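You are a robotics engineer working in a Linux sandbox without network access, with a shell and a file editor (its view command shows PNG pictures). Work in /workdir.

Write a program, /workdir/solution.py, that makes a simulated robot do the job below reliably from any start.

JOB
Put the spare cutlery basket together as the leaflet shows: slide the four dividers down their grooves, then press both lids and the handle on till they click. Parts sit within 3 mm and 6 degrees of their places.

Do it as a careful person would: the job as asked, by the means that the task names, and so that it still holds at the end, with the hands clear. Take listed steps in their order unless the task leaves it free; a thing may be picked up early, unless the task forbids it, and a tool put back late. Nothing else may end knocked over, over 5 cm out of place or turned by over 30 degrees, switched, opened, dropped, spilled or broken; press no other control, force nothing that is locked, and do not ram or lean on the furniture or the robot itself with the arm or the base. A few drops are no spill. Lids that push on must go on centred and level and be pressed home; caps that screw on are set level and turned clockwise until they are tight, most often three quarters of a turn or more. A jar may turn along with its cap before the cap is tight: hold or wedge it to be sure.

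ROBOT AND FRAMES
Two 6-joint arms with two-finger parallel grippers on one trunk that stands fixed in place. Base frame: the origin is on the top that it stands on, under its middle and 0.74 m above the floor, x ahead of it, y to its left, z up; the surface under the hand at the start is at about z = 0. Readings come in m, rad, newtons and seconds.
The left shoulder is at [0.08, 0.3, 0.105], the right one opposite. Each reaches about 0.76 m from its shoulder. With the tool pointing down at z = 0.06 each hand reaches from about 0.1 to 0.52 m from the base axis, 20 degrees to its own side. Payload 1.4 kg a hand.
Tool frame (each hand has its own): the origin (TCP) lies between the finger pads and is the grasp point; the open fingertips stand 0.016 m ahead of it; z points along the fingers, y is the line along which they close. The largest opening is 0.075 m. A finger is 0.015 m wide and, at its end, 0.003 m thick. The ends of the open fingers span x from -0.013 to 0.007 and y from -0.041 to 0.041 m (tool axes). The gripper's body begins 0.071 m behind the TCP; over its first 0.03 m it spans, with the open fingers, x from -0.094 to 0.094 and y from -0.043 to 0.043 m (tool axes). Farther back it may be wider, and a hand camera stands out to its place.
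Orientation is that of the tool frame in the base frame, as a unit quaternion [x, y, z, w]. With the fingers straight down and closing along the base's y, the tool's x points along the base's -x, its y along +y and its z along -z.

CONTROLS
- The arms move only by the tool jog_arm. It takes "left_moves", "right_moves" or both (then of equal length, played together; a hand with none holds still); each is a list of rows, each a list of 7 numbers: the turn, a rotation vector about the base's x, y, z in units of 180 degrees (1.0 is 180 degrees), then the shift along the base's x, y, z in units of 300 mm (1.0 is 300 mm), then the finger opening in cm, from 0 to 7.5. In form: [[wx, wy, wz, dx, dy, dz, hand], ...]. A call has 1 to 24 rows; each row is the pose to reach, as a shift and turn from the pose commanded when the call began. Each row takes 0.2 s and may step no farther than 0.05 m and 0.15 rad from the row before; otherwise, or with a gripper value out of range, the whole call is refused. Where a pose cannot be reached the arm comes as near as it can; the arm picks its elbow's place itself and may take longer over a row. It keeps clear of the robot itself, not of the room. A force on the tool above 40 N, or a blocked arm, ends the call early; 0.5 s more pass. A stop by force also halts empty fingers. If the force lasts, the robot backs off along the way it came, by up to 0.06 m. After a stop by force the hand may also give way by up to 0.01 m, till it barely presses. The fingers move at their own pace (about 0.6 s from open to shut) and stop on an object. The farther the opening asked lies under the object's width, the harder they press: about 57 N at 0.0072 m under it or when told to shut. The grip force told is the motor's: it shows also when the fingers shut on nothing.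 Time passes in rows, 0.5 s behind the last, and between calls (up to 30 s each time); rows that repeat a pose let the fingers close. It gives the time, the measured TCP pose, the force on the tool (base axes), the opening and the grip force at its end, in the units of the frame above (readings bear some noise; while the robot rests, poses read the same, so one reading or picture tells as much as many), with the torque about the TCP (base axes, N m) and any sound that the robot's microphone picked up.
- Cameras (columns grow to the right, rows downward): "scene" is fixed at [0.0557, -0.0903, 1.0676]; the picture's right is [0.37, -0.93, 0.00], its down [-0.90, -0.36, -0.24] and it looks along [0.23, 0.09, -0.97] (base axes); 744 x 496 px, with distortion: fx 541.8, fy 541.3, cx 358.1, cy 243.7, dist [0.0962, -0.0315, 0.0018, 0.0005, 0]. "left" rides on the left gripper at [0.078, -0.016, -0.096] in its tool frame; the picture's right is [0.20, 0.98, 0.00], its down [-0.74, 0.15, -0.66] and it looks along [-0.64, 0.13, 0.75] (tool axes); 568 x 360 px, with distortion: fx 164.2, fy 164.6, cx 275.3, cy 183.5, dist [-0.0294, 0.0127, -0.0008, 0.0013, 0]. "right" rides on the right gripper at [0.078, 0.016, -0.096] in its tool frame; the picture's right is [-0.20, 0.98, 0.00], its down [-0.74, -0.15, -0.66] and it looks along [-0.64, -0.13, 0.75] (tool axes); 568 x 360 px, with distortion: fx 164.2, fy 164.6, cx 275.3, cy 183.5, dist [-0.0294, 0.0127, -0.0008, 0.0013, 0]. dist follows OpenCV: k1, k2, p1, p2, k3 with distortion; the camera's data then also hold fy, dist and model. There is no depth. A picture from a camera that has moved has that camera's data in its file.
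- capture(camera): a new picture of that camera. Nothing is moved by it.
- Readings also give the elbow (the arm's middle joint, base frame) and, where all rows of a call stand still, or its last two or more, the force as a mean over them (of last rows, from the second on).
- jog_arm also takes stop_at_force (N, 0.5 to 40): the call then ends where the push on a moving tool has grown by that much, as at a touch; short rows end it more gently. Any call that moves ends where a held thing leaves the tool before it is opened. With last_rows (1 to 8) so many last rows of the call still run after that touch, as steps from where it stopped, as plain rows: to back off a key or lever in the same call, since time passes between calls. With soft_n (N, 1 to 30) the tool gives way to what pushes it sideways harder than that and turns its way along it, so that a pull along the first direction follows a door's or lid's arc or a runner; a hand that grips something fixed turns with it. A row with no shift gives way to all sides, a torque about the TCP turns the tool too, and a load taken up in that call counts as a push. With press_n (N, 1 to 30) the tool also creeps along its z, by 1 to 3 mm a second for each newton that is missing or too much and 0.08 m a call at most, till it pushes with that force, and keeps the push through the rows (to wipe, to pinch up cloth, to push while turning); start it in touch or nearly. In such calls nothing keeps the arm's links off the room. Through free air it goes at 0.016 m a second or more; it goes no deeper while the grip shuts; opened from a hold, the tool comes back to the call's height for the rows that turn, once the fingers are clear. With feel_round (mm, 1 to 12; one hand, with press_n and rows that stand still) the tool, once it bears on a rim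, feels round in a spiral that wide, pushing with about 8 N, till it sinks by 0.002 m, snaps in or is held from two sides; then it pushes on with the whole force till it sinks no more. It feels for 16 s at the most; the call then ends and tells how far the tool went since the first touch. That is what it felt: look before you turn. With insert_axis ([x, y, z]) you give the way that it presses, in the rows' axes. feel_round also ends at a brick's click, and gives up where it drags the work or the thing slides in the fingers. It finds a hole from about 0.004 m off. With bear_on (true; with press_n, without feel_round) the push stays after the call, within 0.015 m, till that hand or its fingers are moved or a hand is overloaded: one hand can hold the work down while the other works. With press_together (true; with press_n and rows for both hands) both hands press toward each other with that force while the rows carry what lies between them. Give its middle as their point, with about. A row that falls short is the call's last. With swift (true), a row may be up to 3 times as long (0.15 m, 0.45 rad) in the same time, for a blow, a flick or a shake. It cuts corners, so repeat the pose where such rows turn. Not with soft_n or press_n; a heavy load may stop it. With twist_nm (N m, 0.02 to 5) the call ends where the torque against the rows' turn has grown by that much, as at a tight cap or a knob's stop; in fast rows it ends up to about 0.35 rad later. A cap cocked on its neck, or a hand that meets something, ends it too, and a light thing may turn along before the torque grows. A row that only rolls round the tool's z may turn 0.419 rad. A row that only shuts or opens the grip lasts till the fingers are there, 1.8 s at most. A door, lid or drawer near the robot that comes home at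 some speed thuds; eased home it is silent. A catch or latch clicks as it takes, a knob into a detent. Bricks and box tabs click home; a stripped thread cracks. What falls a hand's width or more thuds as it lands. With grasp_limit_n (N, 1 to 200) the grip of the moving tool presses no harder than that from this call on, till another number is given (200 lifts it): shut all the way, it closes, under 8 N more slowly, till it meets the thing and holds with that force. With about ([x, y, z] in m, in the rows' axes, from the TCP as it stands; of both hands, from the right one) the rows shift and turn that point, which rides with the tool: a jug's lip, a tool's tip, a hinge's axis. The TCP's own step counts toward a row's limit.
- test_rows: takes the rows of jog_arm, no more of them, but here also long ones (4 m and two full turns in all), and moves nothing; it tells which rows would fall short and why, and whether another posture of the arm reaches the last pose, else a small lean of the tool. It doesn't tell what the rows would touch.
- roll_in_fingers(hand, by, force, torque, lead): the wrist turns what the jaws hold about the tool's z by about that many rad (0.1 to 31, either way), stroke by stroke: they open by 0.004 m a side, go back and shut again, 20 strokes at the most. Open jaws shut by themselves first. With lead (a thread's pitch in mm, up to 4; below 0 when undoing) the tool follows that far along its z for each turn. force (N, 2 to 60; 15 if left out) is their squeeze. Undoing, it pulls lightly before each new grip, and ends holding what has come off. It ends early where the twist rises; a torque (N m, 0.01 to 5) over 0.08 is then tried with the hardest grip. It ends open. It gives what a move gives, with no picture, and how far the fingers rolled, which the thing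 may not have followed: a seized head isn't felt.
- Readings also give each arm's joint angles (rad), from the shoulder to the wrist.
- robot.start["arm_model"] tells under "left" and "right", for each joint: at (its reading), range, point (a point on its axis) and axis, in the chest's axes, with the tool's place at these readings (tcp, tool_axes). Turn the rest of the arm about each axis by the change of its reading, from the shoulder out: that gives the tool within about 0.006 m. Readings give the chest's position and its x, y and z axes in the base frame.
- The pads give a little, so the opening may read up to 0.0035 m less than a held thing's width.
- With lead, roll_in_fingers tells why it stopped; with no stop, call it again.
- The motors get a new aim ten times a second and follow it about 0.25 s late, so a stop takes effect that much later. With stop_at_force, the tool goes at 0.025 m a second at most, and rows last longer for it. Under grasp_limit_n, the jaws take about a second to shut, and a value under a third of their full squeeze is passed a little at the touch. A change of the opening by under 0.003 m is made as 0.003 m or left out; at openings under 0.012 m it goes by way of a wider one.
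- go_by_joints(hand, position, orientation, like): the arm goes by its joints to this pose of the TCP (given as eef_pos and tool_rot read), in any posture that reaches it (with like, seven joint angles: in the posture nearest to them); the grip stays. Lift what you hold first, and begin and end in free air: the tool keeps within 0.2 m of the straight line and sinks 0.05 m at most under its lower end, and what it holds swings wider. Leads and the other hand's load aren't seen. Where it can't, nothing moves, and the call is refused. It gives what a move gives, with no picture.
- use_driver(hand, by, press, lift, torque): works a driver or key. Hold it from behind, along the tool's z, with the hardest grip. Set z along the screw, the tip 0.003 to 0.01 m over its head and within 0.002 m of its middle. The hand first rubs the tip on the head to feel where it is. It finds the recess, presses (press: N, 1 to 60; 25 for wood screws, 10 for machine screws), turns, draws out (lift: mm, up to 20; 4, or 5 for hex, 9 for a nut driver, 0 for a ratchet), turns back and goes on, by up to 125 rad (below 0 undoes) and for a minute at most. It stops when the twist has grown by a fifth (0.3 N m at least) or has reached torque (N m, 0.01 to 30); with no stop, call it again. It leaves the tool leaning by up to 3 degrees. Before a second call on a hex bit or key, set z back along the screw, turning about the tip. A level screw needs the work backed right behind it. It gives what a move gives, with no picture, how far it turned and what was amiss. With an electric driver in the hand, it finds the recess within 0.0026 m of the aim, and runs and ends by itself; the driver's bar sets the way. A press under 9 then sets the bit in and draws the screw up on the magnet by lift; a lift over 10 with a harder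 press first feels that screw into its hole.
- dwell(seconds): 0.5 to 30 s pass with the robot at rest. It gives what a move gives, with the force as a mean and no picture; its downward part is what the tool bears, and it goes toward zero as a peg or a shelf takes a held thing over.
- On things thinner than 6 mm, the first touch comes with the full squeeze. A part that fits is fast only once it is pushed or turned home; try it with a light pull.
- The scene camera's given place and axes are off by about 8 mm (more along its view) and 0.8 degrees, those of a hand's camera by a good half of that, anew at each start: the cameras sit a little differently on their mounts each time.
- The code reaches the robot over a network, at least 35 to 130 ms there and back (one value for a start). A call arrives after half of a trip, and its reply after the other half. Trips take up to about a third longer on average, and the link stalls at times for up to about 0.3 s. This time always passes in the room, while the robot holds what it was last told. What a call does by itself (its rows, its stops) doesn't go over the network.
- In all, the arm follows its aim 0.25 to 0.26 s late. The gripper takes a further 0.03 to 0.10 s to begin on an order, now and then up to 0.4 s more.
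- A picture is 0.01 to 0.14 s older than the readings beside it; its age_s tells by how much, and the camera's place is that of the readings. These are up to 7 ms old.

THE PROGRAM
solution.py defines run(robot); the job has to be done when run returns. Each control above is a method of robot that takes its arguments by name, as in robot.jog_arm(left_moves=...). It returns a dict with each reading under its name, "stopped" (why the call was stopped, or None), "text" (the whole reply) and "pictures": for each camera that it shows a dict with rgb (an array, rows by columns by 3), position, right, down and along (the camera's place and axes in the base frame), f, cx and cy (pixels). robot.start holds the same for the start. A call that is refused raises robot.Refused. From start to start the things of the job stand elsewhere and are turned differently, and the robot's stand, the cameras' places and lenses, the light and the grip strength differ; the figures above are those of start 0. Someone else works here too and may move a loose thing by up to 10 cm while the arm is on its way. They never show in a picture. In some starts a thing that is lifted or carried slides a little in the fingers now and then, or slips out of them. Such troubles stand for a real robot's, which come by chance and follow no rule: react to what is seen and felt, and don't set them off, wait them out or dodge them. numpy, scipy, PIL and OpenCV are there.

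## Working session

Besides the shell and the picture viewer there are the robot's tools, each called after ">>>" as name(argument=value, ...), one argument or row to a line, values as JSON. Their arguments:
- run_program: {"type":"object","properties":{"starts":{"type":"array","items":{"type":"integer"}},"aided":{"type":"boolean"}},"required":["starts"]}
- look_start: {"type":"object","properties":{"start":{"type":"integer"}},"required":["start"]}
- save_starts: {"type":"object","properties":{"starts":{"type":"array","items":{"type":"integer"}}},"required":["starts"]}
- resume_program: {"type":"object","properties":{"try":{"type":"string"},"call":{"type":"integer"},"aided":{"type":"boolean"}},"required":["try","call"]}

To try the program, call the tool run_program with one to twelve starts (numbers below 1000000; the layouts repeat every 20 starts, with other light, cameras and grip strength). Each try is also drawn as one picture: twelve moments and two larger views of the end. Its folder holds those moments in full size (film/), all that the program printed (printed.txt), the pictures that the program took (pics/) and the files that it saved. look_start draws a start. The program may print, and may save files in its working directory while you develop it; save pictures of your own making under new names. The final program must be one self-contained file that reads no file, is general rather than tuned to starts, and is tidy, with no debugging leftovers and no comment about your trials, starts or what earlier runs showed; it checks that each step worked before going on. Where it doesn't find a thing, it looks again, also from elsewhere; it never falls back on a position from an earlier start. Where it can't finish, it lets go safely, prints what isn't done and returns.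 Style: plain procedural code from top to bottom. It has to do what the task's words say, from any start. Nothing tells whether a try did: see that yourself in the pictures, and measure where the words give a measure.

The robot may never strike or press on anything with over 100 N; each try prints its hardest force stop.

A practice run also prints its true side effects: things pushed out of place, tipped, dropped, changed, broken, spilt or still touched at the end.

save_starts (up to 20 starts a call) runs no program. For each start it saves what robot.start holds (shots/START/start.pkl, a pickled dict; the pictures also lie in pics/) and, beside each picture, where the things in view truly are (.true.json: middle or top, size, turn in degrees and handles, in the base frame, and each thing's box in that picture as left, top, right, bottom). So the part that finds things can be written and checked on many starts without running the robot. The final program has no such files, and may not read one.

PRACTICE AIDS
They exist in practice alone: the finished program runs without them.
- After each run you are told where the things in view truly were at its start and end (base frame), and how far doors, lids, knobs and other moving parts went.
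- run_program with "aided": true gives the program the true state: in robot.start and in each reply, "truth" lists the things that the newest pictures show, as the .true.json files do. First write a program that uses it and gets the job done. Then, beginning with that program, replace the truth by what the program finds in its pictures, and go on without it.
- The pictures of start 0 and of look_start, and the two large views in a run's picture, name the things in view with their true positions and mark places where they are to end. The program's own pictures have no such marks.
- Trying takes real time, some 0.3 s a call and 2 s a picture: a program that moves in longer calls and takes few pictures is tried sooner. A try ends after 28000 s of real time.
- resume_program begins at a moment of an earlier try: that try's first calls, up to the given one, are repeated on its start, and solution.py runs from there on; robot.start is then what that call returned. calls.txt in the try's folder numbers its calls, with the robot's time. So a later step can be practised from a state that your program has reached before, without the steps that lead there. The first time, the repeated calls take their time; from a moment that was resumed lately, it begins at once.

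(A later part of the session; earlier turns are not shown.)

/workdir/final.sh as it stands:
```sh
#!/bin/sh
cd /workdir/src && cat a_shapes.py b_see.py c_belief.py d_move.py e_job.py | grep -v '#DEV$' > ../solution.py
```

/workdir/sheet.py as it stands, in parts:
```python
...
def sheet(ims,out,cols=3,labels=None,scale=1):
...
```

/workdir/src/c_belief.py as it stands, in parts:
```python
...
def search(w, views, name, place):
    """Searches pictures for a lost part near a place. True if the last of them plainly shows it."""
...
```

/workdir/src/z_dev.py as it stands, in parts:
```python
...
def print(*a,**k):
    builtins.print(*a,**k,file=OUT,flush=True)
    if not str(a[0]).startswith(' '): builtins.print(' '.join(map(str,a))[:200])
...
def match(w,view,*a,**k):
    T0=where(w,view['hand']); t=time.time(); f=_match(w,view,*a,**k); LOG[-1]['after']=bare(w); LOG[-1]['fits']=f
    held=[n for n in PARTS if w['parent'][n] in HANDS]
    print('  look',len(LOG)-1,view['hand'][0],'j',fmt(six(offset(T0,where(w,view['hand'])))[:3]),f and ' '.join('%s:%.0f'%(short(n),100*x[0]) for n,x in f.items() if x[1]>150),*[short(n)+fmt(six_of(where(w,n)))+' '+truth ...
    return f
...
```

```bash
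cd /workdir && cat > t21.py <<'EOF'
import re,glob,collections,numpy as np,sys
A=collections.defaultdict(list)
for f in sorted(glob.glob('runs/01[89]_*/log.txt')+glob.glob('runs/02[35-9]*/log.txt')):
    stage=None
    for line in open(f):
        m=re.match(r'  (divider \d|lid \d|handle) hold',line)
        if m: stage=m.group(1); k=0; continue
        if stage and ' look ' in line:
            s=stage[0]+(stage[-1] if stage[-1].isdigit() else '')
            m=re.search(r' %s:(-?\d+)'%s,line); q=int(m.group(1)) if m else 0
            held=re.search(r' %s\['%s,line); k+=1
            last=[q,f[5:17],int(re.search(r'look (\d+)',line).group(1))]
            if not held: A[stage[0],k if k<=3 else 'home'].append(last)
        m=re.match(r'   refit (\w+ ?\d?) (\w+ ?\d?) (-?[\d.]+) -> (-?[\d.]+)/\d+',line)
        if m and stage and float(m.group(4))>max(.65,float(m.group(3))+.06): last[0]=max(last[0],round(100*float(m.group(4))))
for k in sorted(A,key=str): print(k,len(A[k]),sorted(A[k])[:5],np.median([a[0] for a in A[k]]))
EOF
python t21.py
```

```text
('d', 'home') 115 [[70, '023_start522', 21], [71, '023_start522', 22], [72, '023_start522', 20], [78, '023_start522', 23], [80, '019_start206', 51]] 85.0
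('d', 1) 112 [[81, '019_start207', 2], [83, '019_start213', 2], [83, '023_start525', 2], [84, '018_start1/l', 14], [84, '018_start27/', 2]] 90.0
('d', 2) 112 [[81, '019_start211', 33], [83, '019_start207', 3], [83, '019_start208', 33], [84, '018_start27/', 3], [84, '019_start207', 15]] 88.0
('d', 3) 112 [[77, '019_start213', 30], [78, '018_start48/', 26], [78, '019_start219', 26], [78, '023_start519', 26], [78, '023_start529', 49]] 83.0
('h', 'home') 29 [[0, '023_start519', 122], [69, '023_start513', 125], [72, '019_start210', 127], [72, '023_start519', 154], [74, '019_start211', 126]] 78.0
('h', 1) 29 [[82, '023_start516', 86], [84, '023_start519', 81], [84, '023_start519', 124], [84, '023_start525', 98], [85, '019_start207', 78]] 89.0
('h', 2) 29 [[79, '023_start519', 125], [81, '018_start48/', 89], [81, '019_start210', 110], [81, '019_start211', 97], [82, '018_start1/l', 111]] 84.0
('h', 3) 29 [[73, '023_start525', 100], [76, '019_start219', 78], [76, '023_start512', 96], [77, '023_start515', 128], [77, '023_start519', 83]] 81.0
('l', 'home') 60 [[0, '019_start208', 122], [0, '019_start208', 123], [80, '023_start519', 61], [81, '018_start27/', 98], [81, '018_start48/', 74]] 85.0
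('l', 1) 59 [[12, '023_start525', 75], [82, '023_start519', 62], [84, '019_start207', 64], [84, '023_start529', 75], [85, '019_start208', 125]] 89.0
('l', 2) 59 [[0, '023_start525', 76], [7, '019_start208', 63], [83, '019_start208', 126], [86, '018_start48/', 76], [86, '023_start529', 76]] 90.0
('l', 3) 59 [[0, '019_start208', 64], [83, '019_start208', 127], [85, '018_start48/', 77], [86, '018_start48/', 64], [86, '019_start207', 51]] 89.0
```

```bash
cd /workdir && awk '/look 17 /{f=1} /look 25 /{f=0} f' runs/023_start522/log.txt | cut -c1-170 | sed 's/   tried.*-> //'; grep -c "home" runs/023*/log.txt; grep -h "divider . home" runs/023*/log.txt | awk '{print $6}' | sort -n | tr '\n' ' '
```

```text
0.85  look 17 l j [0.1 -0.1 0.1] s:86 b:70 d1:90 h:77 d1[26.0 36.0 95.0 -0.5 0.3 -0.5] 
  l #44 t98 d1[27.6 35.9 91.9 0.0 0.1 -0.2] F [0.7 -0.8 0.2] gap 48.5 
0.84  look 18 l j [0.2 0.1 0.2] s:86 b:71 d1:90 h:71 d1[27.0 36.0 91.2 -0.2 0.1 -0.1] 
  l #46 t101 d1[27.3 35.8 91.5 -0.1 0.1 -0.2] F [-1.8 1.7 -1.8] gap 48.5 
  l #47 t102 d1[27.8 35.7 88.4 0.2 -0.1 0.2] F [4.7 -3.5 4.3] gap 48.5 
  l #48 t103 d1[27.4 36.9 80.7 0.6 0.2 0.2] F [1.4 -1.7 0.9] gap 48.5 
  l #49 t104 d1[27.7 35.7 76.0 0.2 0.2 -0.0] F [2.2 -2.6 2.0] gap 48.5 
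  l #50 t106 d1[27.6 36.3 68.6 0.3 0.2 -0.0] F [2.7 -3.1 0.9] gap 48.5 
0.83  look 19 l j [-0.3 -0.0 0.4] s:85 b:68 d1:90 h:69 d1[26.6 36.1 67.6 0.5 0.0 -0.5] 
  l #52 t109 d1[28.3 35.7 58.0 -0.2 -0.5 -0.0] F [4.0 -5.4 2.0] gap 48.5 
  l #53 t110 d1[27.5 35.4 44.0 0.0 -0.2 -0.1] F [0.9 -0.8 -0.1] gap 48.5 
  l #54 t112 [26.8 34.9 110.6] F [1.4 -0.7 -0.1] gap 59.6 
  l #55 t113 [26.3 35.6 142.0] F [-1.6 2.3 -1.4] gap 59.6 
0.79  look 20 l j [0.1 0.5 -0.6] s:82 b:65 d1:59 l1:92 l2:89 h:72
   refit divider 1 divider 1 0.59 -> 0.72/1580 [0.2 -1.2 1.1 -1.8 -0.3 -0.5]
   refit divider 1 divider 1 0.59 -> 0.72/1579 [0.1 -1.2 1.1 -1.7 -0.3 -0.5]
  divider 1 home [27.5 34.6 9.0 -1.2 -0.6 -0.8] 
  l #57 t118 [25.6 36.5 140.1] F [1.8 -2.3 0.4] gap 59.6 
  l #58 t121 [27.5 40.8 136.0] F [6.3 -5.4 4.5] gap 19.6 
  l #59 t122 [29.4 40.7 124.8] F [8.1 -10.9 5.8] gap 0.0 
0.80  look 21 l j [-0.3 0.9 1.0] s:83 b:70 d1:70 h:75
  l #61 t126 [28.3 39.8 114.3] F [2.5 -2.2 1.3] gap 0.0 
0.81  look 22 l j [-0.0 0.0 -0.3] s:83 b:74 d1:71 h:72
  l #63 t129 [26.6 39.1 108.2] F [2.0 -2.3 0.4] gap 0.0 
  l #64 t131 [26.2 40.0 98.5] F [-0.6 0.3 2.4] gap 0.0 
  l #65 t132 [26.8 40.7 144.2] F [-1.6 0.9 -1.5] gap 29.9 
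0.80  look 23 l j [-0.5 -0.9 -0.1] s:81 b:76 d1:78 l1:89 l2:87 h:70
   refit divider 1 divider 1 0.78 -> 0.65/1237 [0.0 -0.1 4.8 0.4 -0.2 -0.1]
   refit divider 1 divider 1 0.78 -> 0.65/1240 [0.0 -0.1 4.9 0.4 -0.2 -0.0]
  divider 1 home [28.1 35.7 4.6 -0.6 0.2 -0.4] 
  divider 2 hold left [0.0 0.0 69.0 113.4 113.4 -25.1] 25 49
  l #67 t140 [25.9 40.2 143.3] F [1.6 -2.0 1.6] gap 29.9 
  l #68 t144 [51.4 306.5 134.6] F [2.4 -0.1 0.7] gap 66.0 
  l #69 t145 [50.5 307.3 117.7] F [2.8 -0.3 1.3] gap 66.0 
0.80  look 24 l j [-3.2 -1.4 -1.7] s:72 b:81 d2:82 d3:88 d4:81 l2:91 h:81
   refit divider 2 divider 2 0.82 -> 0.93/1549 [0.4 -0.7 0.0 -2.3 -0.4 -0.5]
  l #71 t150 [50.6 310.4 91.7] F [0.4 0.1 1.2] gap 66.0 
runs/023_start512/log.txt:7
runs/023_start513/log.txt:7
runs/023_start514/log.txt:7
runs/023_start515/log.txt:7
runs/023_start516/log.txt:7
runs/023_start517/log.txt:7
runs/023_start518/log.txt:7
runs/023_start519/log.txt:7
runs/023_start522/log.txt:8
runs/023_start525/log.txt:7
runs/023_start528/log.txt:7
runs/023_start529/log.txt:7
2.6 3.0 3.0 3.0 3.1 3.1 3.2 3.3 3.3 3.4 3.4 3.5 3.5 3.5 3.6 3.7 3.7 3.7 3.7 3.8 3.8 3.8 3.8 3.8 3.9 3.9 4.0 4.0 4.0 4.0 4.0 4.1 4.1 4.1 4.1 4.1 4.2 4.3 4.3 4.4 4.4 4.5 4.5 4.5 4.6 4.6 4.8 5.0 9.0 
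```

```bash
cd /workdir && ./final.sh && python lint.py && grep -n "print\|open(\|DEV\|truth" solution.py; grep -n "#" solution.py | grep -v -- "-----" | cut -c1-170; rm -rf src_025; cp -r src src_025; cp solution.py final_025.py; md5sum solution.py
```

```text
unused top ['run']
long []
1447 lines
1195:        print(f"{name}: it has shifted in the fingers")
1349:        print(f"{name}: it isn't seen to have gone in, so it is lifted again")
1426:                print(f"{name}: it is nowhere to be seen")
1429:            print(f"{name}: {setback}")
1439:        print("The kit wasn't found; nothing is done.")
1443:            print("Not done:", ", ".join(PARTS[PARTS.index(name):]))
153:# A finger from its tip back: z, its edge towards the camera, its far edge and its thickness.
185:# Where the kit's board keeps the parts, seen from the middle of the shell's foot.
314:    # An edge moves with the nearer of the two surfaces that meet at it; the bare board yields to what is on it.
392:    # Sample the wanted bodies and the ground just round them, leaving out the bare board.
464:    # Points that fall on the same patch of the picture share it.
618:# The unknowns: each arm's joint errors, the shell's pose in the base frame, and the pose of the board
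619:# and of each part on its parent, which is the shell or the hand that holds it.
811:    # The lattices look alike a bar further on, so a middling fit is weighed against other beginnings.
898:STIFFNESS = np.array([80, 80, 80, 10, 10, 10])  # of the joints, N m per rad
987:    # A hand that stands free far from its aim shows that the robot's command isn't the one sent.
1062:# For each kind of part: the hand that fits it and how hard that squeezes; the holds for fitting it, and spare ones for
1063:# shifting it; the ways in which it rests on the board; its poses on the seat while it is lined up and while it
1064:# enters; how low and how near its feet then have to be.
1214:    # The pads square the part up and centre it.
d3dd5a53beca73e9d4eae3468c696a22  solution.py
```

>>> run_program(
  starts=[700,701,702,703,704,705,706,707,708,709,710,711],
)

```text
start 700: the program ran to its end; ended at 661 s after 305 calls; force stops 0; side effects: none; picture: runs/025_start700/film.png
truly, at the start (base frame, m): basket divider middle [0.343, 0.135, 0.061], turned -90.0 degrees; basket divider middle [0.343, 0.19, 0.061], turned -90.0 degrees; basket divider middle [0.343, 0.245, 0.061], turned -90.0 degrees; basket divider middle [0.343, 0.3, 0.061], turned -90.0 degrees; grid lid middle [0.328, -0.345, 0.035], turned -90.0 degrees; grid lid middle [0.418, -0.345, 0.035], turned -90.0 degrees; bow handle middle [0.438, 0.175, 0.073], turned -90.0 degrees; basket shell middle [0.293, -0.065, 0.067], turned -90.0 degrees; basket kit board middle [0.363, -0.065, 0.022], turned -90.0 degrees; basket leaflet middle [0.644, -0.056, 0.133], turned -88.0 degrees
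truly, at the end (base frame, m): basket divider middle [0.264, -0.1, 0.065], turned -90.0 degrees; basket divider middle [0.32, -0.101, 0.065], turned -90.0 degrees; basket divider middle [0.265, -0.028, 0.065], turned -90.0 degrees; basket divider middle [0.321, -0.029, 0.065], turned -90.0 degrees; grid lid middle [0.265, -0.065, 0.118], turned -90.0 degrees; grid lid middle [0.32, -0.065, 0.118], turned -90.0 degrees; bow handle middle [0.293, -0.065, 0.141], turned -90.0 degrees; basket shell middle [0.293, -0.065, 0.067], turned -90.0 degrees; basket kit board middle [0.363, -0.065, 0.022], turned -90.0 degrees
divider 1: it has shifted in the fingers

start 701: the program ran to its end; ended at 651 s after 338 calls; force stops 0; side effects: none; picture: runs/025_start701/film.png
truly, at the start (base frame, m): basket divider middle [0.343, 0.135, 0.061], turned -90.0 degrees; basket divider middle [0.343, 0.19, 0.061], turned -90.0 degrees; basket divider middle [0.343, 0.245, 0.061], turned -90.0 degrees; basket divider middle [0.343, 0.3, 0.061], turned -90.0 degrees; grid lid middle [0.328, -0.345, 0.035], turned -90.0 degrees; grid lid middle [0.418, -0.345, 0.035], turned -90.0 degrees; bow handle middle [0.438, 0.175, 0.073], turned -90.0 degrees; basket shell middle [0.293, -0.065, 0.067], turned -90.0 degrees; basket kit board middle [0.363, -0.065, 0.022], turned -90.0 degrees; basket leaflet middle [0.648, -0.091, 0.133], turned -89.0 degrees
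truly, at the end (base frame, m): basket divider middle [0.266, -0.101, 0.065], turned -90.0 degrees; basket divider middle [0.321, -0.101, 0.065], turned -90.0 degrees; basket divider middle [0.266, -0.028, 0.065], turned -90.0 degrees; basket divider middle [0.321, -0.029, 0.065], turned -90.0 degrees; grid lid middle [0.266, -0.065, 0.118], turned -90.0 degrees; grid lid middle [0.321, -0.065, 0.118], turned -90.0 degrees; bow handle middle [0.293, -0.065, 0.141], turned -90.0 degrees; basket shell middle [0.293, -0.065, 0.067], turned -90.0 degrees; basket kit board middle [0.363, -0.065, 0.022], turned -90.0 degrees

start 702: the program ran to its end; ended at 575 s after 302 calls; force stops 0; side effects: none; picture: runs/025_start702/film.png
truly, at the start (base frame, m): basket divider middle [0.343, 0.135, 0.061], turned -90.0 degrees; basket divider middle [0.343, 0.19, 0.061], turned -90.0 degrees; basket divider middle [0.343, 0.245, 0.061], turned -90.0 degrees; basket divider middle [0.343, 0.3, 0.061], turned -90.0 degrees; grid lid middle [0.328, -0.345, 0.035], turned -90.0 degrees; grid lid middle [0.418, -0.345, 0.035], turned -90.0 degrees; bow handle middle [0.438, 0.175, 0.073], turned -90.0 degrees; basket kit board middle [0.363, -0.065, 0.022], turned -90.0 degrees; basket shell middle [0.293, -0.065, 0.067], turned -90.0 degrees; basket leaflet middle [0.643, -0.152, 0.133], turned -89.0 degrees
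truly, at the end (base frame, m): basket divider middle [0.266, -0.1, 0.065], turned -90.0 degrees; basket divider middle [0.321, -0.101, 0.065], turned -90.0 degrees; basket divider middle [0.266, -0.028, 0.065], turned -90.0 degrees; basket divider middle [0.321, -0.028, 0.065], turned -90.0 degrees; grid lid middle [0.265, -0.064, 0.118], turned -90.0 degrees; grid lid middle [0.32, -0.065, 0.118], turned -90.0 degrees; bow handle middle [0.293, -0.065, 0.141], turned -90.0 degrees; basket shell middle [0.293, -0.065, 0.067], turned -90.0 degrees; basket kit board middle [0.363, -0.065, 0.022], turned -90.0 degrees; basket leaflet middle [0.643, -0.152, 0.133], turned -89.0 degrees

start 703: the program ran to its end; ended at 429 s after 139 calls; force stops 0; side effects: none; picture: runs/025_start703/film.png
truly, at the start (base frame, m): basket divider middle [0.293, 0.235, 0.061], turned -90.0 degrees; basket divider middle [0.293, 0.29, 0.061], turned -90.0 degrees; basket divider middle [0.293, 0.345, 0.061], turned -90.0 degrees; basket divider middle [0.293, 0.4, 0.061], turned -90.0 degrees; grid lid middle [0.278, -0.245, 0.035], turned -90.0 degrees; grid lid middle [0.368, -0.245, 0.035], turned -90.0 degrees; bow handle middle [0.388, 0.275, 0.073], turned -90.0 degrees; basket shell middle [0.243, 0.035, 0.067], turned -90.0 degrees; basket kit board middle [0.313, 0.035, 0.022], turned -90.0 degrees; basket leaflet middle [0.6, 0.038, 0.133], turned -90.0 degrees
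truly, at the end (base frame, m): basket divider middle [0.293, 0.235, 0.061], turned -90.0 degrees; basket divider middle [0.293, 0.29, 0.061], turned -90.0 degrees; basket divider middle [0.293, 0.345, 0.061], turned -90.0 degrees; basket divider middle [0.384, 0.254, 0.024], turned -30.0 degrees; grid lid middle [0.278, -0.245, 0.035], turned -90.0 degrees; grid lid middle [0.368, -0.245, 0.035], turned -90.0 degrees; bow handle middle [0.388, 0.275, 0.073], turned -90.0 degrees; basket shell middle [0.244, 0.034, 0.067], turned -90.0 degrees; basket kit board middle [0.313, 0.035, 0.022], turned -90.0 degrees
divider 1: it isn't seen on its seat
divider 1: it lies where it can't be taken
divider 1: it has shifted in the fingers
divider 1: it isn't where it was
Not done: divider 1, divider 2, divider 3, divider 4, lid 1, lid 2, handle

start 704: the program ran to its end; ended at 713 s after 331 calls; force stops 0; side effects: none; picture: runs/025_start704/film.png
truly, at the start (base frame, m): basket divider middle [0.293, 0.185, 0.061], turned -90.0 degrees; basket divider middle [0.293, 0.24, 0.061], turned -90.0 degrees; basket divider middle [0.293, 0.295, 0.061], turned -90.0 degrees; basket divider middle [0.293, 0.35, 0.061], turned -90.0 degrees; grid lid middle [0.278, -0.295, 0.035], turned -90.0 degrees; grid lid middle [0.368, -0.295, 0.035], turned -90.0 degrees; bow handle middle [0.388, 0.225, 0.073], turned -90.0 degrees; basket kit board middle [0.313, -0.015, 0.022], turned -90.0 degrees; basket shell middle [0.243, -0.015, 0.067], turned -90.0 degrees; basket leaflet middle [0.595, -0.005, 0.133], turned -90.0 degrees
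truly, at the end (base frame, m): basket divider middle [0.215, -0.05, 0.065], turned -90.0 degrees; basket divider middle [0.27, -0.051, 0.065], turned -90.0 degrees; basket divider middle [0.215, 0.022, 0.065], turned -90.0 degrees; basket divider middle [0.27, 0.022, 0.065], turned -90.0 degrees; grid lid middle [0.215, -0.015, 0.118], turned -90.0 degrees; grid lid middle [0.27, -0.015, 0.118], turned -90.0 degrees; bow handle middle [0.243, -0.015, 0.141], turned -90.0 degrees; basket shell middle [0.243, -0.015, 0.067], turned -90.0 degrees; basket kit board middle [0.313, -0.015, 0.022], turned -90.0 degrees
handle: it isn't seen to have gone in, so it is lifted again

start 705: the program ran to its end; ended at 604 s after 315 calls; force stops 0; side effects: none; picture: runs/025_start705/film.png
truly, at the start (base frame, m): basket divider middle [0.343, 0.235, 0.061], turned -90.0 degrees; basket divider middle [0.343, 0.29, 0.061], turned -90.0 degrees; basket divider middle [0.343, 0.345, 0.061], turned -90.0 degrees; basket divider middle [0.343, 0.4, 0.061], turned -90.0 degrees; grid lid middle [0.328, -0.245, 0.035], turned -90.0 degrees; grid lid middle [0.418, -0.245, 0.035], turned -90.0 degrees; bow handle middle [0.445, 0.275, 0.073], turned -90.0 degrees; basket shell middle [0.293, 0.035, 0.067], turned -90.0 degrees; basket kit board middle [0.363, 0.035, 0.022], turned -90.0 degrees; basket leaflet middle [0.641, 0.019, 0.133], turned -90.0 degrees
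truly, at the end (base frame, m): basket divider middle [0.265, -0.001, 0.065], turned -89.0 degrees; basket divider middle [0.319, -0.001, 0.065], turned -90.0 degrees; basket divider middle [0.264, 0.072, 0.065], turned -90.0 degrees; basket divider middle [0.319, 0.071, 0.065], turned -90.0 degrees; grid lid middle [0.265, 0.036, 0.118], turned -90.0 degrees; grid lid middle [0.32, 0.036, 0.118], turned -90.0 degrees; bow handle middle [0.292, 0.036, 0.141], turned -90.0 degrees; basket shell middle [0.292, 0.036, 0.067], turned -90.0 degrees; basket kit board middle [0.363, 0.035, 0.022], turned -90.0 degrees
handle: it has shifted in the fingers

start 706: the program ran to its end; ended at 726 s after 345 calls; force stops 0; side effects: none; picture: runs/025_start706/film.png
truly, at the start (base frame, m): basket divider middle [0.293, 0.135, 0.061], turned -90.0 degrees; basket divider middle [0.293, 0.19, 0.061], turned -90.0 degrees; basket divider middle [0.293, 0.245, 0.061], turned -90.0 degrees; basket divider middle [0.293, 0.3, 0.061], turned -90.0 degrees; grid lid middle [0.278, -0.345, 0.035], turned -90.0 degrees; grid lid middle [0.368, -0.345, 0.035], turned -90.0 degrees; bow handle middle [0.388, 0.175, 0.073], turned -90.0 degrees; basket leaflet middle [0.592, -0.106, 0.133], turned -90.0 degrees; basket kit board middle [0.313, -0.065, 0.022], turned -90.0 degrees; basket shell middle [0.243, -0.065, 0.067], turned -90.0 degrees
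truly, at the end (base frame, m): basket divider middle [0.215, -0.101, 0.065], turned -90.0 degrees; basket divider middle [0.27, -0.101, 0.065], turned -91.0 degrees; basket divider middle [0.216, -0.028, 0.065], turned -90.0 degrees; basket divider middle [0.27, -0.028, 0.065], turned -90.0 degrees; grid lid middle [0.216, -0.064, 0.118], turned -90.0 degrees; grid lid middle [0.271, -0.065, 0.118], turned -90.0 degrees; bow handle middle [0.243, -0.065, 0.141], turned -90.0 degrees; basket shell middle [0.243, -0.065, 0.067], turned -90.0 degrees; basket kit board middle [0.313, -0.065, 0.022], turned -90.0 degrees; basket leaflet middle [0.592, -0.106, 0.133], turned -90.0 degrees
lid 1: it isn't where it was
handle: it has shifted in the fingers
handle: it isn't seen to have gone in, so it is lifted again

start 707: the program ran to its end; ended at 696 s after 280 calls; force stops 0; side effects: none; picture: runs/025_start707/film.png
truly, at the start (base frame, m): basket divider middle [0.293, 0.085, 0.061], turned -90.0 degrees; basket divider middle [0.293, 0.14, 0.061], turned -90.0 degrees; basket divider middle [0.293, 0.195, 0.061], turned -90.0 degrees; basket divider middle [0.293, 0.25, 0.061], turned -90.0 degrees; grid lid middle [0.278, -0.395, 0.035], turned -90.0 degrees; grid lid middle [0.368, -0.395, 0.035], turned -90.0 degrees; bow handle middle [0.388, 0.125, 0.073], turned -90.0 degrees; basket leaflet middle [0.595, -0.177, 0.133], turned -88.0 degrees; basket kit board middle [0.313, -0.115, 0.022], turned -90.0 degrees; basket shell middle [0.243, -0.115, 0.067], turned -90.0 degrees
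truly, at the end (base frame, m): basket divider middle [0.215, -0.15, 0.065], turned -90.0 degrees; basket divider middle [0.27, -0.151, 0.065], turned -90.0 degrees; basket divider middle [0.216, -0.079, 0.065], turned -91.0 degrees; basket divider middle [0.27, -0.079, 0.065], turned -90.0 degrees; grid lid middle [0.216, -0.115, 0.118], turned -90.0 degrees; grid lid middle [0.271, -0.115, 0.118], turned -91.0 degrees; bow handle middle [0.243, -0.115, 0.141], turned -91.0 degrees; basket shell middle [0.243, -0.115, 0.067], turned -90.0 degrees; basket kit board middle [0.313, -0.115, 0.022], turned -90.0 degrees; basket leaflet middle [0.595, -0.177, 0.133], turned -88.0 degrees
divider 1: it isn't where it was

start 708: the program ran to its end; ended at 758 s after 325 calls; force stops 0; side effects: none; picture: runs/025_start708/film.png
truly, at the start (base frame, m): basket divider middle [0.343, 0.085, 0.061], turned -90.0 degrees; basket divider middle [0.343, 0.14, 0.061], turned -90.0 degrees; basket divider middle [0.343, 0.195, 0.061], turned -90.0 degrees; basket divider middle [0.343, 0.25, 0.061], turned -90.0 degrees; grid lid middle [0.328, -0.395, 0.035], turned -90.0 degrees; grid lid middle [0.418, -0.395, 0.035], turned -90.0 degrees; bow handle middle [0.438, 0.125, 0.073], turned -90.0 degrees; basket kit board middle [0.363, -0.115, 0.022], turned -90.0 degrees; basket shell middle [0.293, -0.115, 0.067], turned -90.0 degrees; basket leaflet middle [0.638, -0.115, 0.133], turned -90.0 degrees
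truly, at the end (base frame, m): basket divider middle [0.265, -0.151, 0.065], turned -90.0 degrees; basket divider middle [0.321, -0.151, 0.065], turned -90.0 degrees; basket divider middle [0.266, -0.079, 0.065], turned -90.0 degrees; basket divider middle [0.321, -0.079, 0.065], turned -90.0 degrees; grid lid middle [0.265, -0.115, 0.118], turned -90.0 degrees; grid lid middle [0.32, -0.115, 0.118], turned -90.0 degrees; bow handle middle [0.293, -0.115, 0.141], turned -90.0 degrees; basket shell middle [0.293, -0.115, 0.067], turned -90.0 degrees; basket kit board middle [0.363, -0.115, 0.022], turned -90.0 degrees

start 709: the program ran to its end; ended at 760 s after 308 calls; force stops 0; side effects: none; picture: runs/025_start709/film.png
truly, at the start (base frame, m): basket divider middle [0.293, 0.085, 0.061], turned -90.0 degrees; basket divider middle [0.293, 0.14, 0.061], turned -90.0 degrees; basket divider middle [0.293, 0.195, 0.061], turned -90.0 degrees; basket divider middle [0.293, 0.25, 0.061], turned -90.0 degrees; grid lid middle [0.278, -0.395, 0.035], turned -90.0 degrees; grid lid middle [0.368, -0.395, 0.035], turned -90.0 degrees; bow handle middle [0.388, 0.125, 0.073], turned -90.0 degrees; basket kit board middle [0.313, -0.115, 0.022], turned -90.0 degrees; basket shell middle [0.243, -0.115, 0.067], turned -90.0 degrees; basket leaflet middle [0.595, -0.111, 0.133], turned -90.0 degrees
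truly, at the end (base frame, m): basket divider middle [0.216, -0.15, 0.065], turned -90.0 degrees; basket divider middle [0.271, -0.15, 0.065], turned -90.0 degrees; basket divider middle [0.216, -0.078, 0.065], turned -90.0 degrees; basket divider middle [0.271, -0.079, 0.065], turned -90.0 degrees; grid lid middle [0.215, -0.114, 0.118], turned -90.0 degrees; grid lid middle [0.27, -0.115, 0.118], turned -90.0 degrees; bow handle middle [0.243, -0.115, 0.141], turned -90.0 degrees; basket shell middle [0.243, -0.115, 0.067], turned -90.0 degrees; basket kit board middle [0.313, -0.115, 0.022], turned -90.0 degrees
divider 3: it has shifted in the fingers
lid 1: it isn't where it was

start 710: the program ran to its end; ended at 717 s after 322 calls; force stops 0; side effects: none; picture: runs/025_start710/film.png
truly, at the start (base frame, m): basket divider middle [0.343, 0.135, 0.061], turned -90.0 degrees; basket divider middle [0.343, 0.19, 0.061], turned -90.0 degrees; basket divider middle [0.343, 0.245, 0.061], turned -90.0 degrees; basket divider middle [0.343, 0.3, 0.061], turned -90.0 degrees; grid lid middle [0.328, -0.345, 0.035], turned -90.0 degrees; grid lid middle [0.418, -0.345, 0.035], turned -90.0 degrees; bow handle middle [0.438, 0.175, 0.073], turned -90.0 degrees; basket kit board middle [0.363, -0.065, 0.022], turned -90.0 degrees; basket shell middle [0.293, -0.065, 0.067], turned -90.0 degrees; basket leaflet middle [0.641, -0.065, 0.133], turned -90.0 degrees
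truly, at the end (base frame, m): basket divider middle [0.266, -0.1, 0.065], turned -90.0 degrees; basket divider middle [0.321, -0.101, 0.065], turned -90.0 degrees; basket divider middle [0.266, -0.029, 0.065], turned -90.0 degrees; basket divider middle [0.321, -0.029, 0.065], turned -90.0 degrees; grid lid middle [0.266, -0.064, 0.118], turned -90.0 degrees; grid lid middle [0.321, -0.065, 0.118], turned -90.0 degrees; bow handle middle [0.293, -0.065, 0.141], turned -90.0 degrees; basket shell middle [0.293, -0.065, 0.067], turned -90.0 degrees; basket kit board middle [0.363, -0.065, 0.022], turned -90.0 degrees
divider 4: it has shifted in the fingers
lid 2: it isn't seen to have gone in, so it is lifted again

start 711: the program ran to its end; ended at 664 s after 319 calls; force stops 0; side effects: none; picture: runs/025_start711/film.png
truly, at the start (base frame, m): basket divider middle [0.343, 0.085, 0.061], turned -90.0 degrees; basket divider middle [0.343, 0.14, 0.061], turned -90.0 degrees; basket divider middle [0.343, 0.195, 0.061], turned -90.0 degrees; basket divider middle [0.343, 0.25, 0.061], turned -90.0 degrees; grid lid middle [0.328, -0.395, 0.035], turned -90.0 degrees; grid lid middle [0.418, -0.395, 0.035], turned -90.0 degrees; bow handle middle [0.438, 0.125, 0.073], turned -90.0 degrees; basket kit board middle [0.363, -0.115, 0.022], turned -90.0 degrees; basket shell middle [0.293, -0.115, 0.067], turned -90.0 degrees; basket leaflet middle [0.643, -0.124, 0.133], turned -89.0 degrees
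truly, at the end (base frame, m): basket divider middle [0.266, -0.15, 0.065], turned -91.0 degrees; basket divider middle [0.321, -0.151, 0.065], turned -90.0 degrees; basket divider middle [0.265, -0.079, 0.065], turned -91.0 degrees; basket divider middle [0.321, -0.078, 0.065], turned -90.0 degrees; grid lid middle [0.265, -0.114, 0.118], turned -90.0 degrees; grid lid middle [0.32, -0.115, 0.118], turned -90.0 degrees; bow handle middle [0.293, -0.114, 0.141], turned -90.0 degrees; basket shell middle [0.293, -0.114, 0.067], turned -90.0 degrees; basket kit board middle [0.363, -0.115, 0.022], turned -90.0 degrees
```

```bash
cd /workdir; md5sum solution.py final_025.py; ls runs/025_start703/pics | head -70 | tr '\n' ' '; echo; head -60 runs/025_start703/calls.txt | tr '\n' '|'; cat sheet.py
```

```text
d3dd5a53beca73e9d4eae3468c696a22  solution.py
d3dd5a53beca73e9d4eae3468c696a22  final_025.py
000_left.json 000_left.png 000_right.json 000_right.png 000_scene.json 000_scene.png 007_left.json 007_left.png 008_right.json 008_right.png 017_left.json 017_left.png 019_left.json 019_left.png 022_left.json 022_left.png 026_left.json 026_left.png 028_left.json 028_left.png 031_left.json 031_left.png 034_left.json 034_left.png 036_left.json 036_left.png 039_left.json 039_left.png 041_left.json 041_left.png 043_left.json 043_left.png 046_left.json 046_left.png 048_left.json 048_left.png 050_left.json 050_left.png 053_left.json 053_left.png 055_left.json 055_left.png 058_left.json 058_left.png 065_left.json 065_left.png 071_left.json 071_left.png 076_left.json 076_left.png 078_left.json 078_left.png 083_left.json 083_left.png 088_left.json 088_left.png 090_left.json 090_left.png 095_left.json 095_left.png 099_left.json 099_left.png 103_left.json 103_left.png 107_left.json 107_left.png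 111_left.json 111_left.png 115_left.json 115_left.png 
1 2.7 s jog_arm|2 5.1 s jog_arm|3 8.3 s jog_arm|4 11.5 s jog_arm|5 11.6 s capture|6 26.9 s capture|7 30.7 s jog_arm|8 32.9 s jog_arm|9 34.0 s jog_arm|10 37.3 s jog_arm|11 38.5 s jog_arm|12 38.5 s capture|13 43.1 s jog_arm|14 43.2 s capture|15 46.6 s jog_arm|16 46.7 s capture|17 50.4 s jog_arm|18 52.4 s jog_arm|19 52.4 s capture|20 55.9 s jog_arm|21 55.9 s capture|22 64.3 s jog_arm|23 64.4 s capture|24 72.0 s jog_arm|25 72.0 s capture|26 76.3 s jog_arm|27 76.3 s capture|28 78.7 s jog_arm|29 78.7 s capture|30 81.0 s jog_arm|31 81.0 s capture|32 83.5 s jog_arm|33 83.5 s capture|34 85.9 s jog_arm|35 86.0 s capture|36 88.3 s jog_arm|37 88.4 s capture|38 90.8 s jog_arm|39 90.9 s capture|40 93.3 s jog_arm|41 93.4 s capture|42 96.0 s jog_arm|43 96.1 s capture|44 98.6 s jog_arm|45 98.7 s capture|46 101.2 s jog_arm|47 102.4 s jog_arm|48 103.6 s jog_arm|49 104.7 s jog_arm|50 105.9 s jog_arm|51 106.0 s capture|52 109.4 s jog_arm|53 110.8 s jog_arm|54 112.2 s jog_arm|55 113.6 s jog_arm|56 113.6 s capture|57 118.6 s jog_arm|58 120.2 s jog_arm|59 121.5 s jog_arm|60 121.5 s capture|import pickle,sys,numpy as np,cv2
def sheet(ims,out,cols=3,labels=None,scale=1):
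    ims=[cv2.resize(i,None,fx=scale,fy=scale,interpolation=cv2.INTER_CUBIC) if scale!=1 else i for i in ims]
    h=max(i.shape[0] for i in ims);w=max(i.shape[1] for i in ims)
    rows=(len(ims)+cols-1)//cols
    W=np.zeros((rows*h,cols*w,3),np.uint8)
    for k,i in enumerate(ims):
        i=np.ascontiguousarray(i).copy()
        cv2.putText(i,str(labels[k] if labels else k),(4,18),0,0.6,(255,255,0),2)
        W[(k//cols)*h:(k//cols)*h+i.shape[0],(k%cols)*w:(k%cols)*w+i.shape[1]]=i
    cv2.imwrite(out,W[...,::-1])
if __name__=='__main__':
    log=pickle.load(open(sys.argv[1],'rb'));a,b=int(sys.argv[2]),int(sys.argv[3])
    idx=list(range(a,min(b,len(log))))
    sheet([log[i]['pic']['rgb'] for i in idx],sys.argv[4],3,idx)
```

View /workdir/runs/025_start703/film.png

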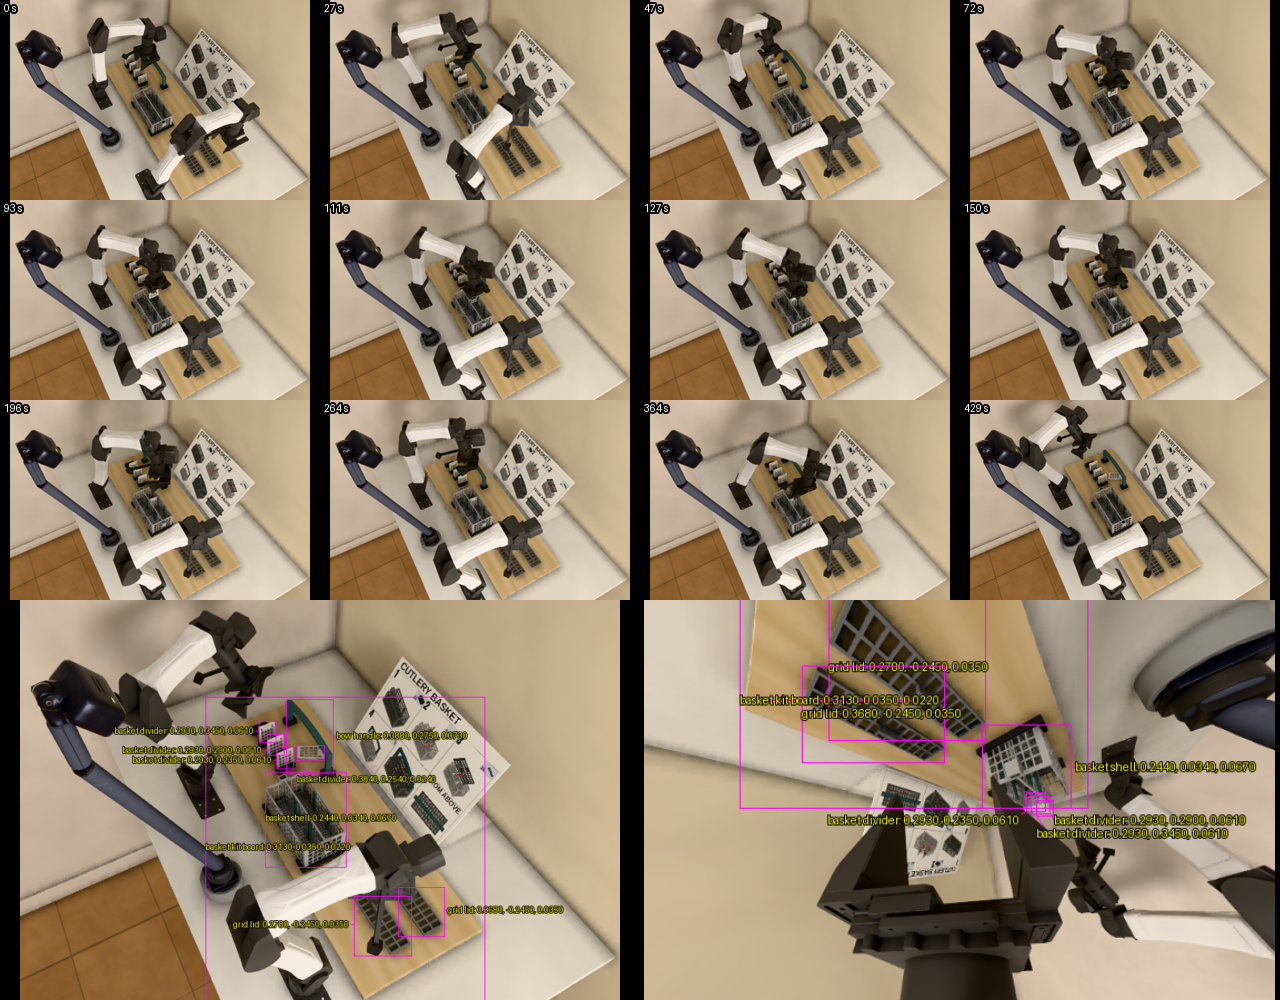

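```bash
cd /workdir && cat > pics.py <<'EOF'
import sys,glob,cv2,numpy as np
from sheet import sheet
fs=sorted(glob.glob('runs/%s/pics/*_left.png'%sys.argv[1])+glob.glob('runs/%s/pics/*_right.png'%sys.argv[1]))
a,b=int(sys.argv[2]),int(sys.argv[3]); x0,y0,x1,y1=eval(sys.argv[4])
fs=[f for f in fs if a<=int(f.split('/')[-1][:3])<=b]
sheet([np.uint8(255*(cv2.imread(f)[y0:y1,x0:x1,::-1]/255.)**.75) for f in fs],'v/a.png',int(sys.argv[6]),[f.split('/')[-1][:5] for f in fs],float(sys.argv[5]))
EOF
python pics.py 025_start703 53 83 130,20,430,290 1.3 3; sed -n '56,139p' runs/025_start703/calls.txt | tr '\n' '|' | sed 's/jog_arm/j/g; s/capture/C/g'
```

```text
56 113.6 s C|57 118.6 s j|58 120.2 s j|59 121.5 s j|60 121.5 s C|61 124.1 s j|62 124.2 s C|63 126.7 s j|64 128.3 s j|65 129.9 s j|66 130.0 s C|67 133.8 s j|68 135.4 s j|69 136.6 s j|70 136.7 s C|71 139.3 s j|72 139.3 s C|73 141.9 s j|74 143.5 s j|75 144.9 s j|76 145.0 s C|77 149.7 s j|78 151.8 s j|79 151.8 s C|80 156.6 s j|81 160.6 s j|82 160.7 s C|83 183.6 s j|84 187.6 s j|85 187.7 s C|86 192.2 s j|87 196.2 s j|88 196.3 s C|89 220.8 s j|90 224.8 s j|91 224.9 s C|92 228.6 s j|93 232.7 s j|94 232.7 s C|95 263.9 s j|96 267.9 s j|97 268.2 s C|98 272.1 s j|99 276.2 s j|100 276.3 s C|101 301.8 s j|102 305.8 s j|103 305.9 s C|104 310.5 s j|105 314.5 s j|106 314.6 s C|107 345.7 s j|108 348.8 s j|109 349.9 s j|110 350.0 s C|111 355.4 s j|112 355.5 s C|113 359.6 s j|114 359.7 s C|115 364.1 s j|116 366.3 s j|117 366.4 s C|118 373.7 s j|119 373.8 s C|120 382.6 s j|121 382.7 s C|122 390.6 s j|123 390.6 s C|124 397.1 s j|125 397.2 s C|126 403.3 s j|127 403.4 s C|128 407.7 s j|129 407.8 s C|130 411.5 s j|131 412.8 s j|132 414.2 s j|133 415.7 s j|134 420.9 s j|135 422.1 s j|136 422.2 s C|137 425.6 s j|138 426.8 s j|139 429.4 s j|
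```

View /workdir/v/a.png

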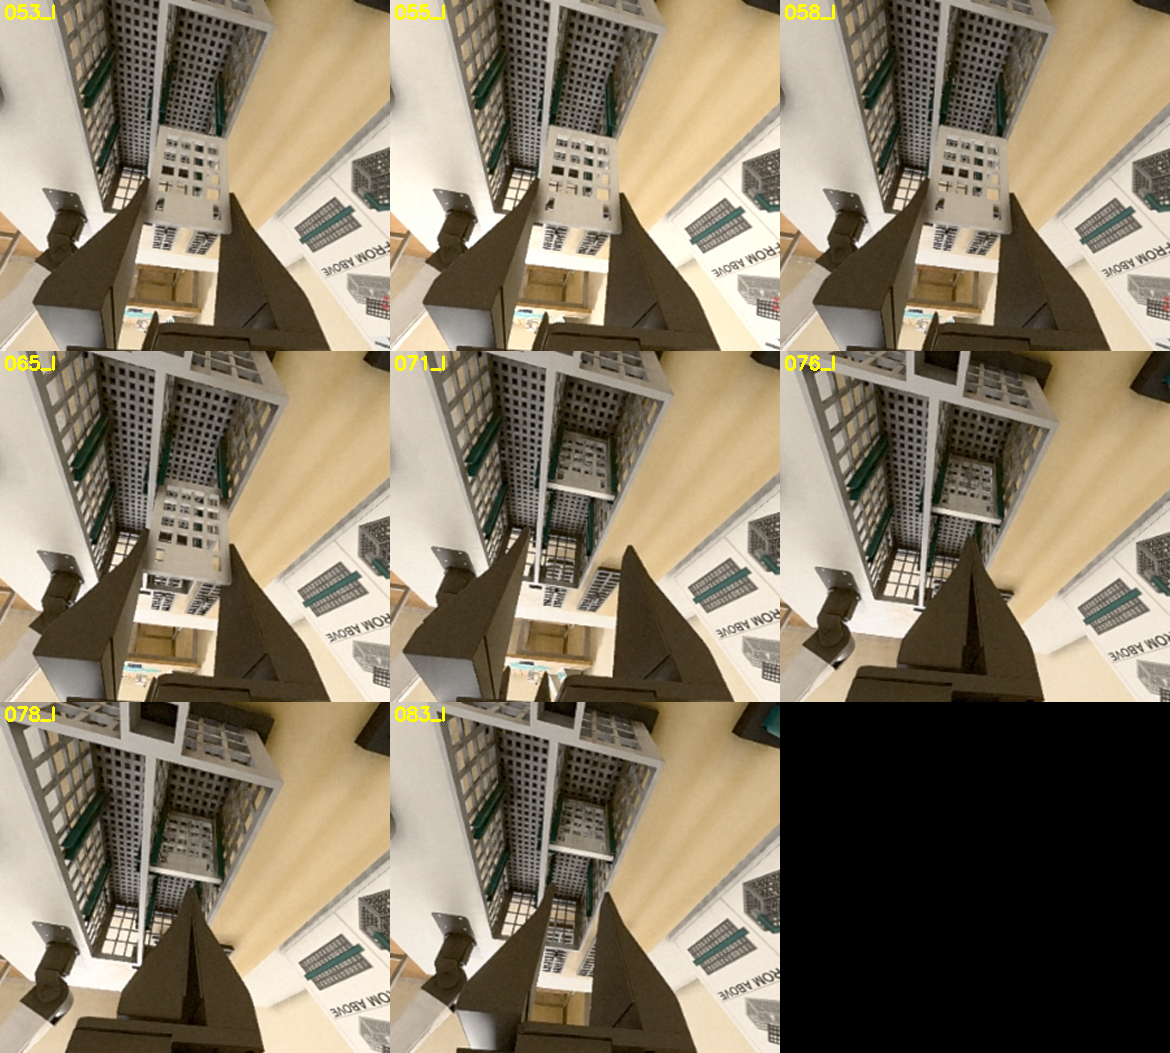

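>>> save_starts(
  starts=[703,707],
)

```text
shots/703: start.pkl, pics/000_scene.true.json, pics/000_right.true.json, pics/000_left.true.json
shots/707: start.pkl, pics/000_scene.true.json, pics/000_right.true.json, pics/000_left.true.json
```

```bash
cd /workdir && cat runs/025_start703/pics/071_left.json; ls runs/025_start703/pics | grep png | tr '\n' ' '; echo; ls runs/025_start707/pics | grep png | head -14 | tr '\n' ' '; head -30 runs/025_start707/calls.txt | tr '\n' '|' | sed 's/jog_arm/j/g; s/capture/C/g'
```

```text
{"position": [0.2507, 0.1754, 0.2315], "right": [0.9696, 0.2148, -0.1174], "down": [0.2058, -0.4557, 0.8661], "along": [0.1325, -0.8638, -0.486], "f": 164.2, "cx": 275.3, "cy": 183.5, "fy": 164.6, "dist": [-0.0294, 0.0127, -0.0008, 0.0013, 0], "model": "radial", "age_s": 0.085}000_left.png 000_right.png 000_scene.png 007_left.png 008_right.png 017_left.png 019_left.png 022_left.png 026_left.png 028_left.png 031_left.png 034_left.png 036_left.png 039_left.png 041_left.png 043_left.png 046_left.png 048_left.png 050_left.png 053_left.png 055_left.png 058_left.png 065_left.png 071_left.png 076_left.png 078_left.png 083_left.png 088_left.png 090_left.png 095_left.png 099_left.png 103_left.png 107_left.png 111_left.png 115_left.png 119_left.png 123_left.png 126_left.png 130_left.png 133_left.png 138_left.png 140_left.png 142_left.png 146_left.png 148_left.png 150_left.png 153_left.png 155_left.png 157_left.png 159_left.png 167_left.png 
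000_left.png 000_right.png 000_scene.png 007_left.png 008_right.png 017_left.png 022_left.png 026_left.png 031_left.png 034_left.png 037_left.png 041_left.png 044_left.png 047_left.png 1 2.7 s j|2 5.2 s j|3 8.5 s j|4 11.8 s j|5 11.9 s C|6 26.2 s C|7 30.3 s j|8 33.7 s j|9 34.9 s j|10 37.4 s j|11 38.7 s j|12 38.8 s C|13 42.6 s j|14 44.1 s j|15 46.6 s j|16 46.8 s C|17 50.3 s j|18 54.4 s j|19 54.6 s C|20 76.2 s j|21 79.9 s j|22 81.2 s j|23 81.3 s C|24 86.2 s j|25 86.3 s C|26 89.0 s j|27 89.2 s C|28 93.5 s j|29 95.5 s j|30 95.7 s C|
```

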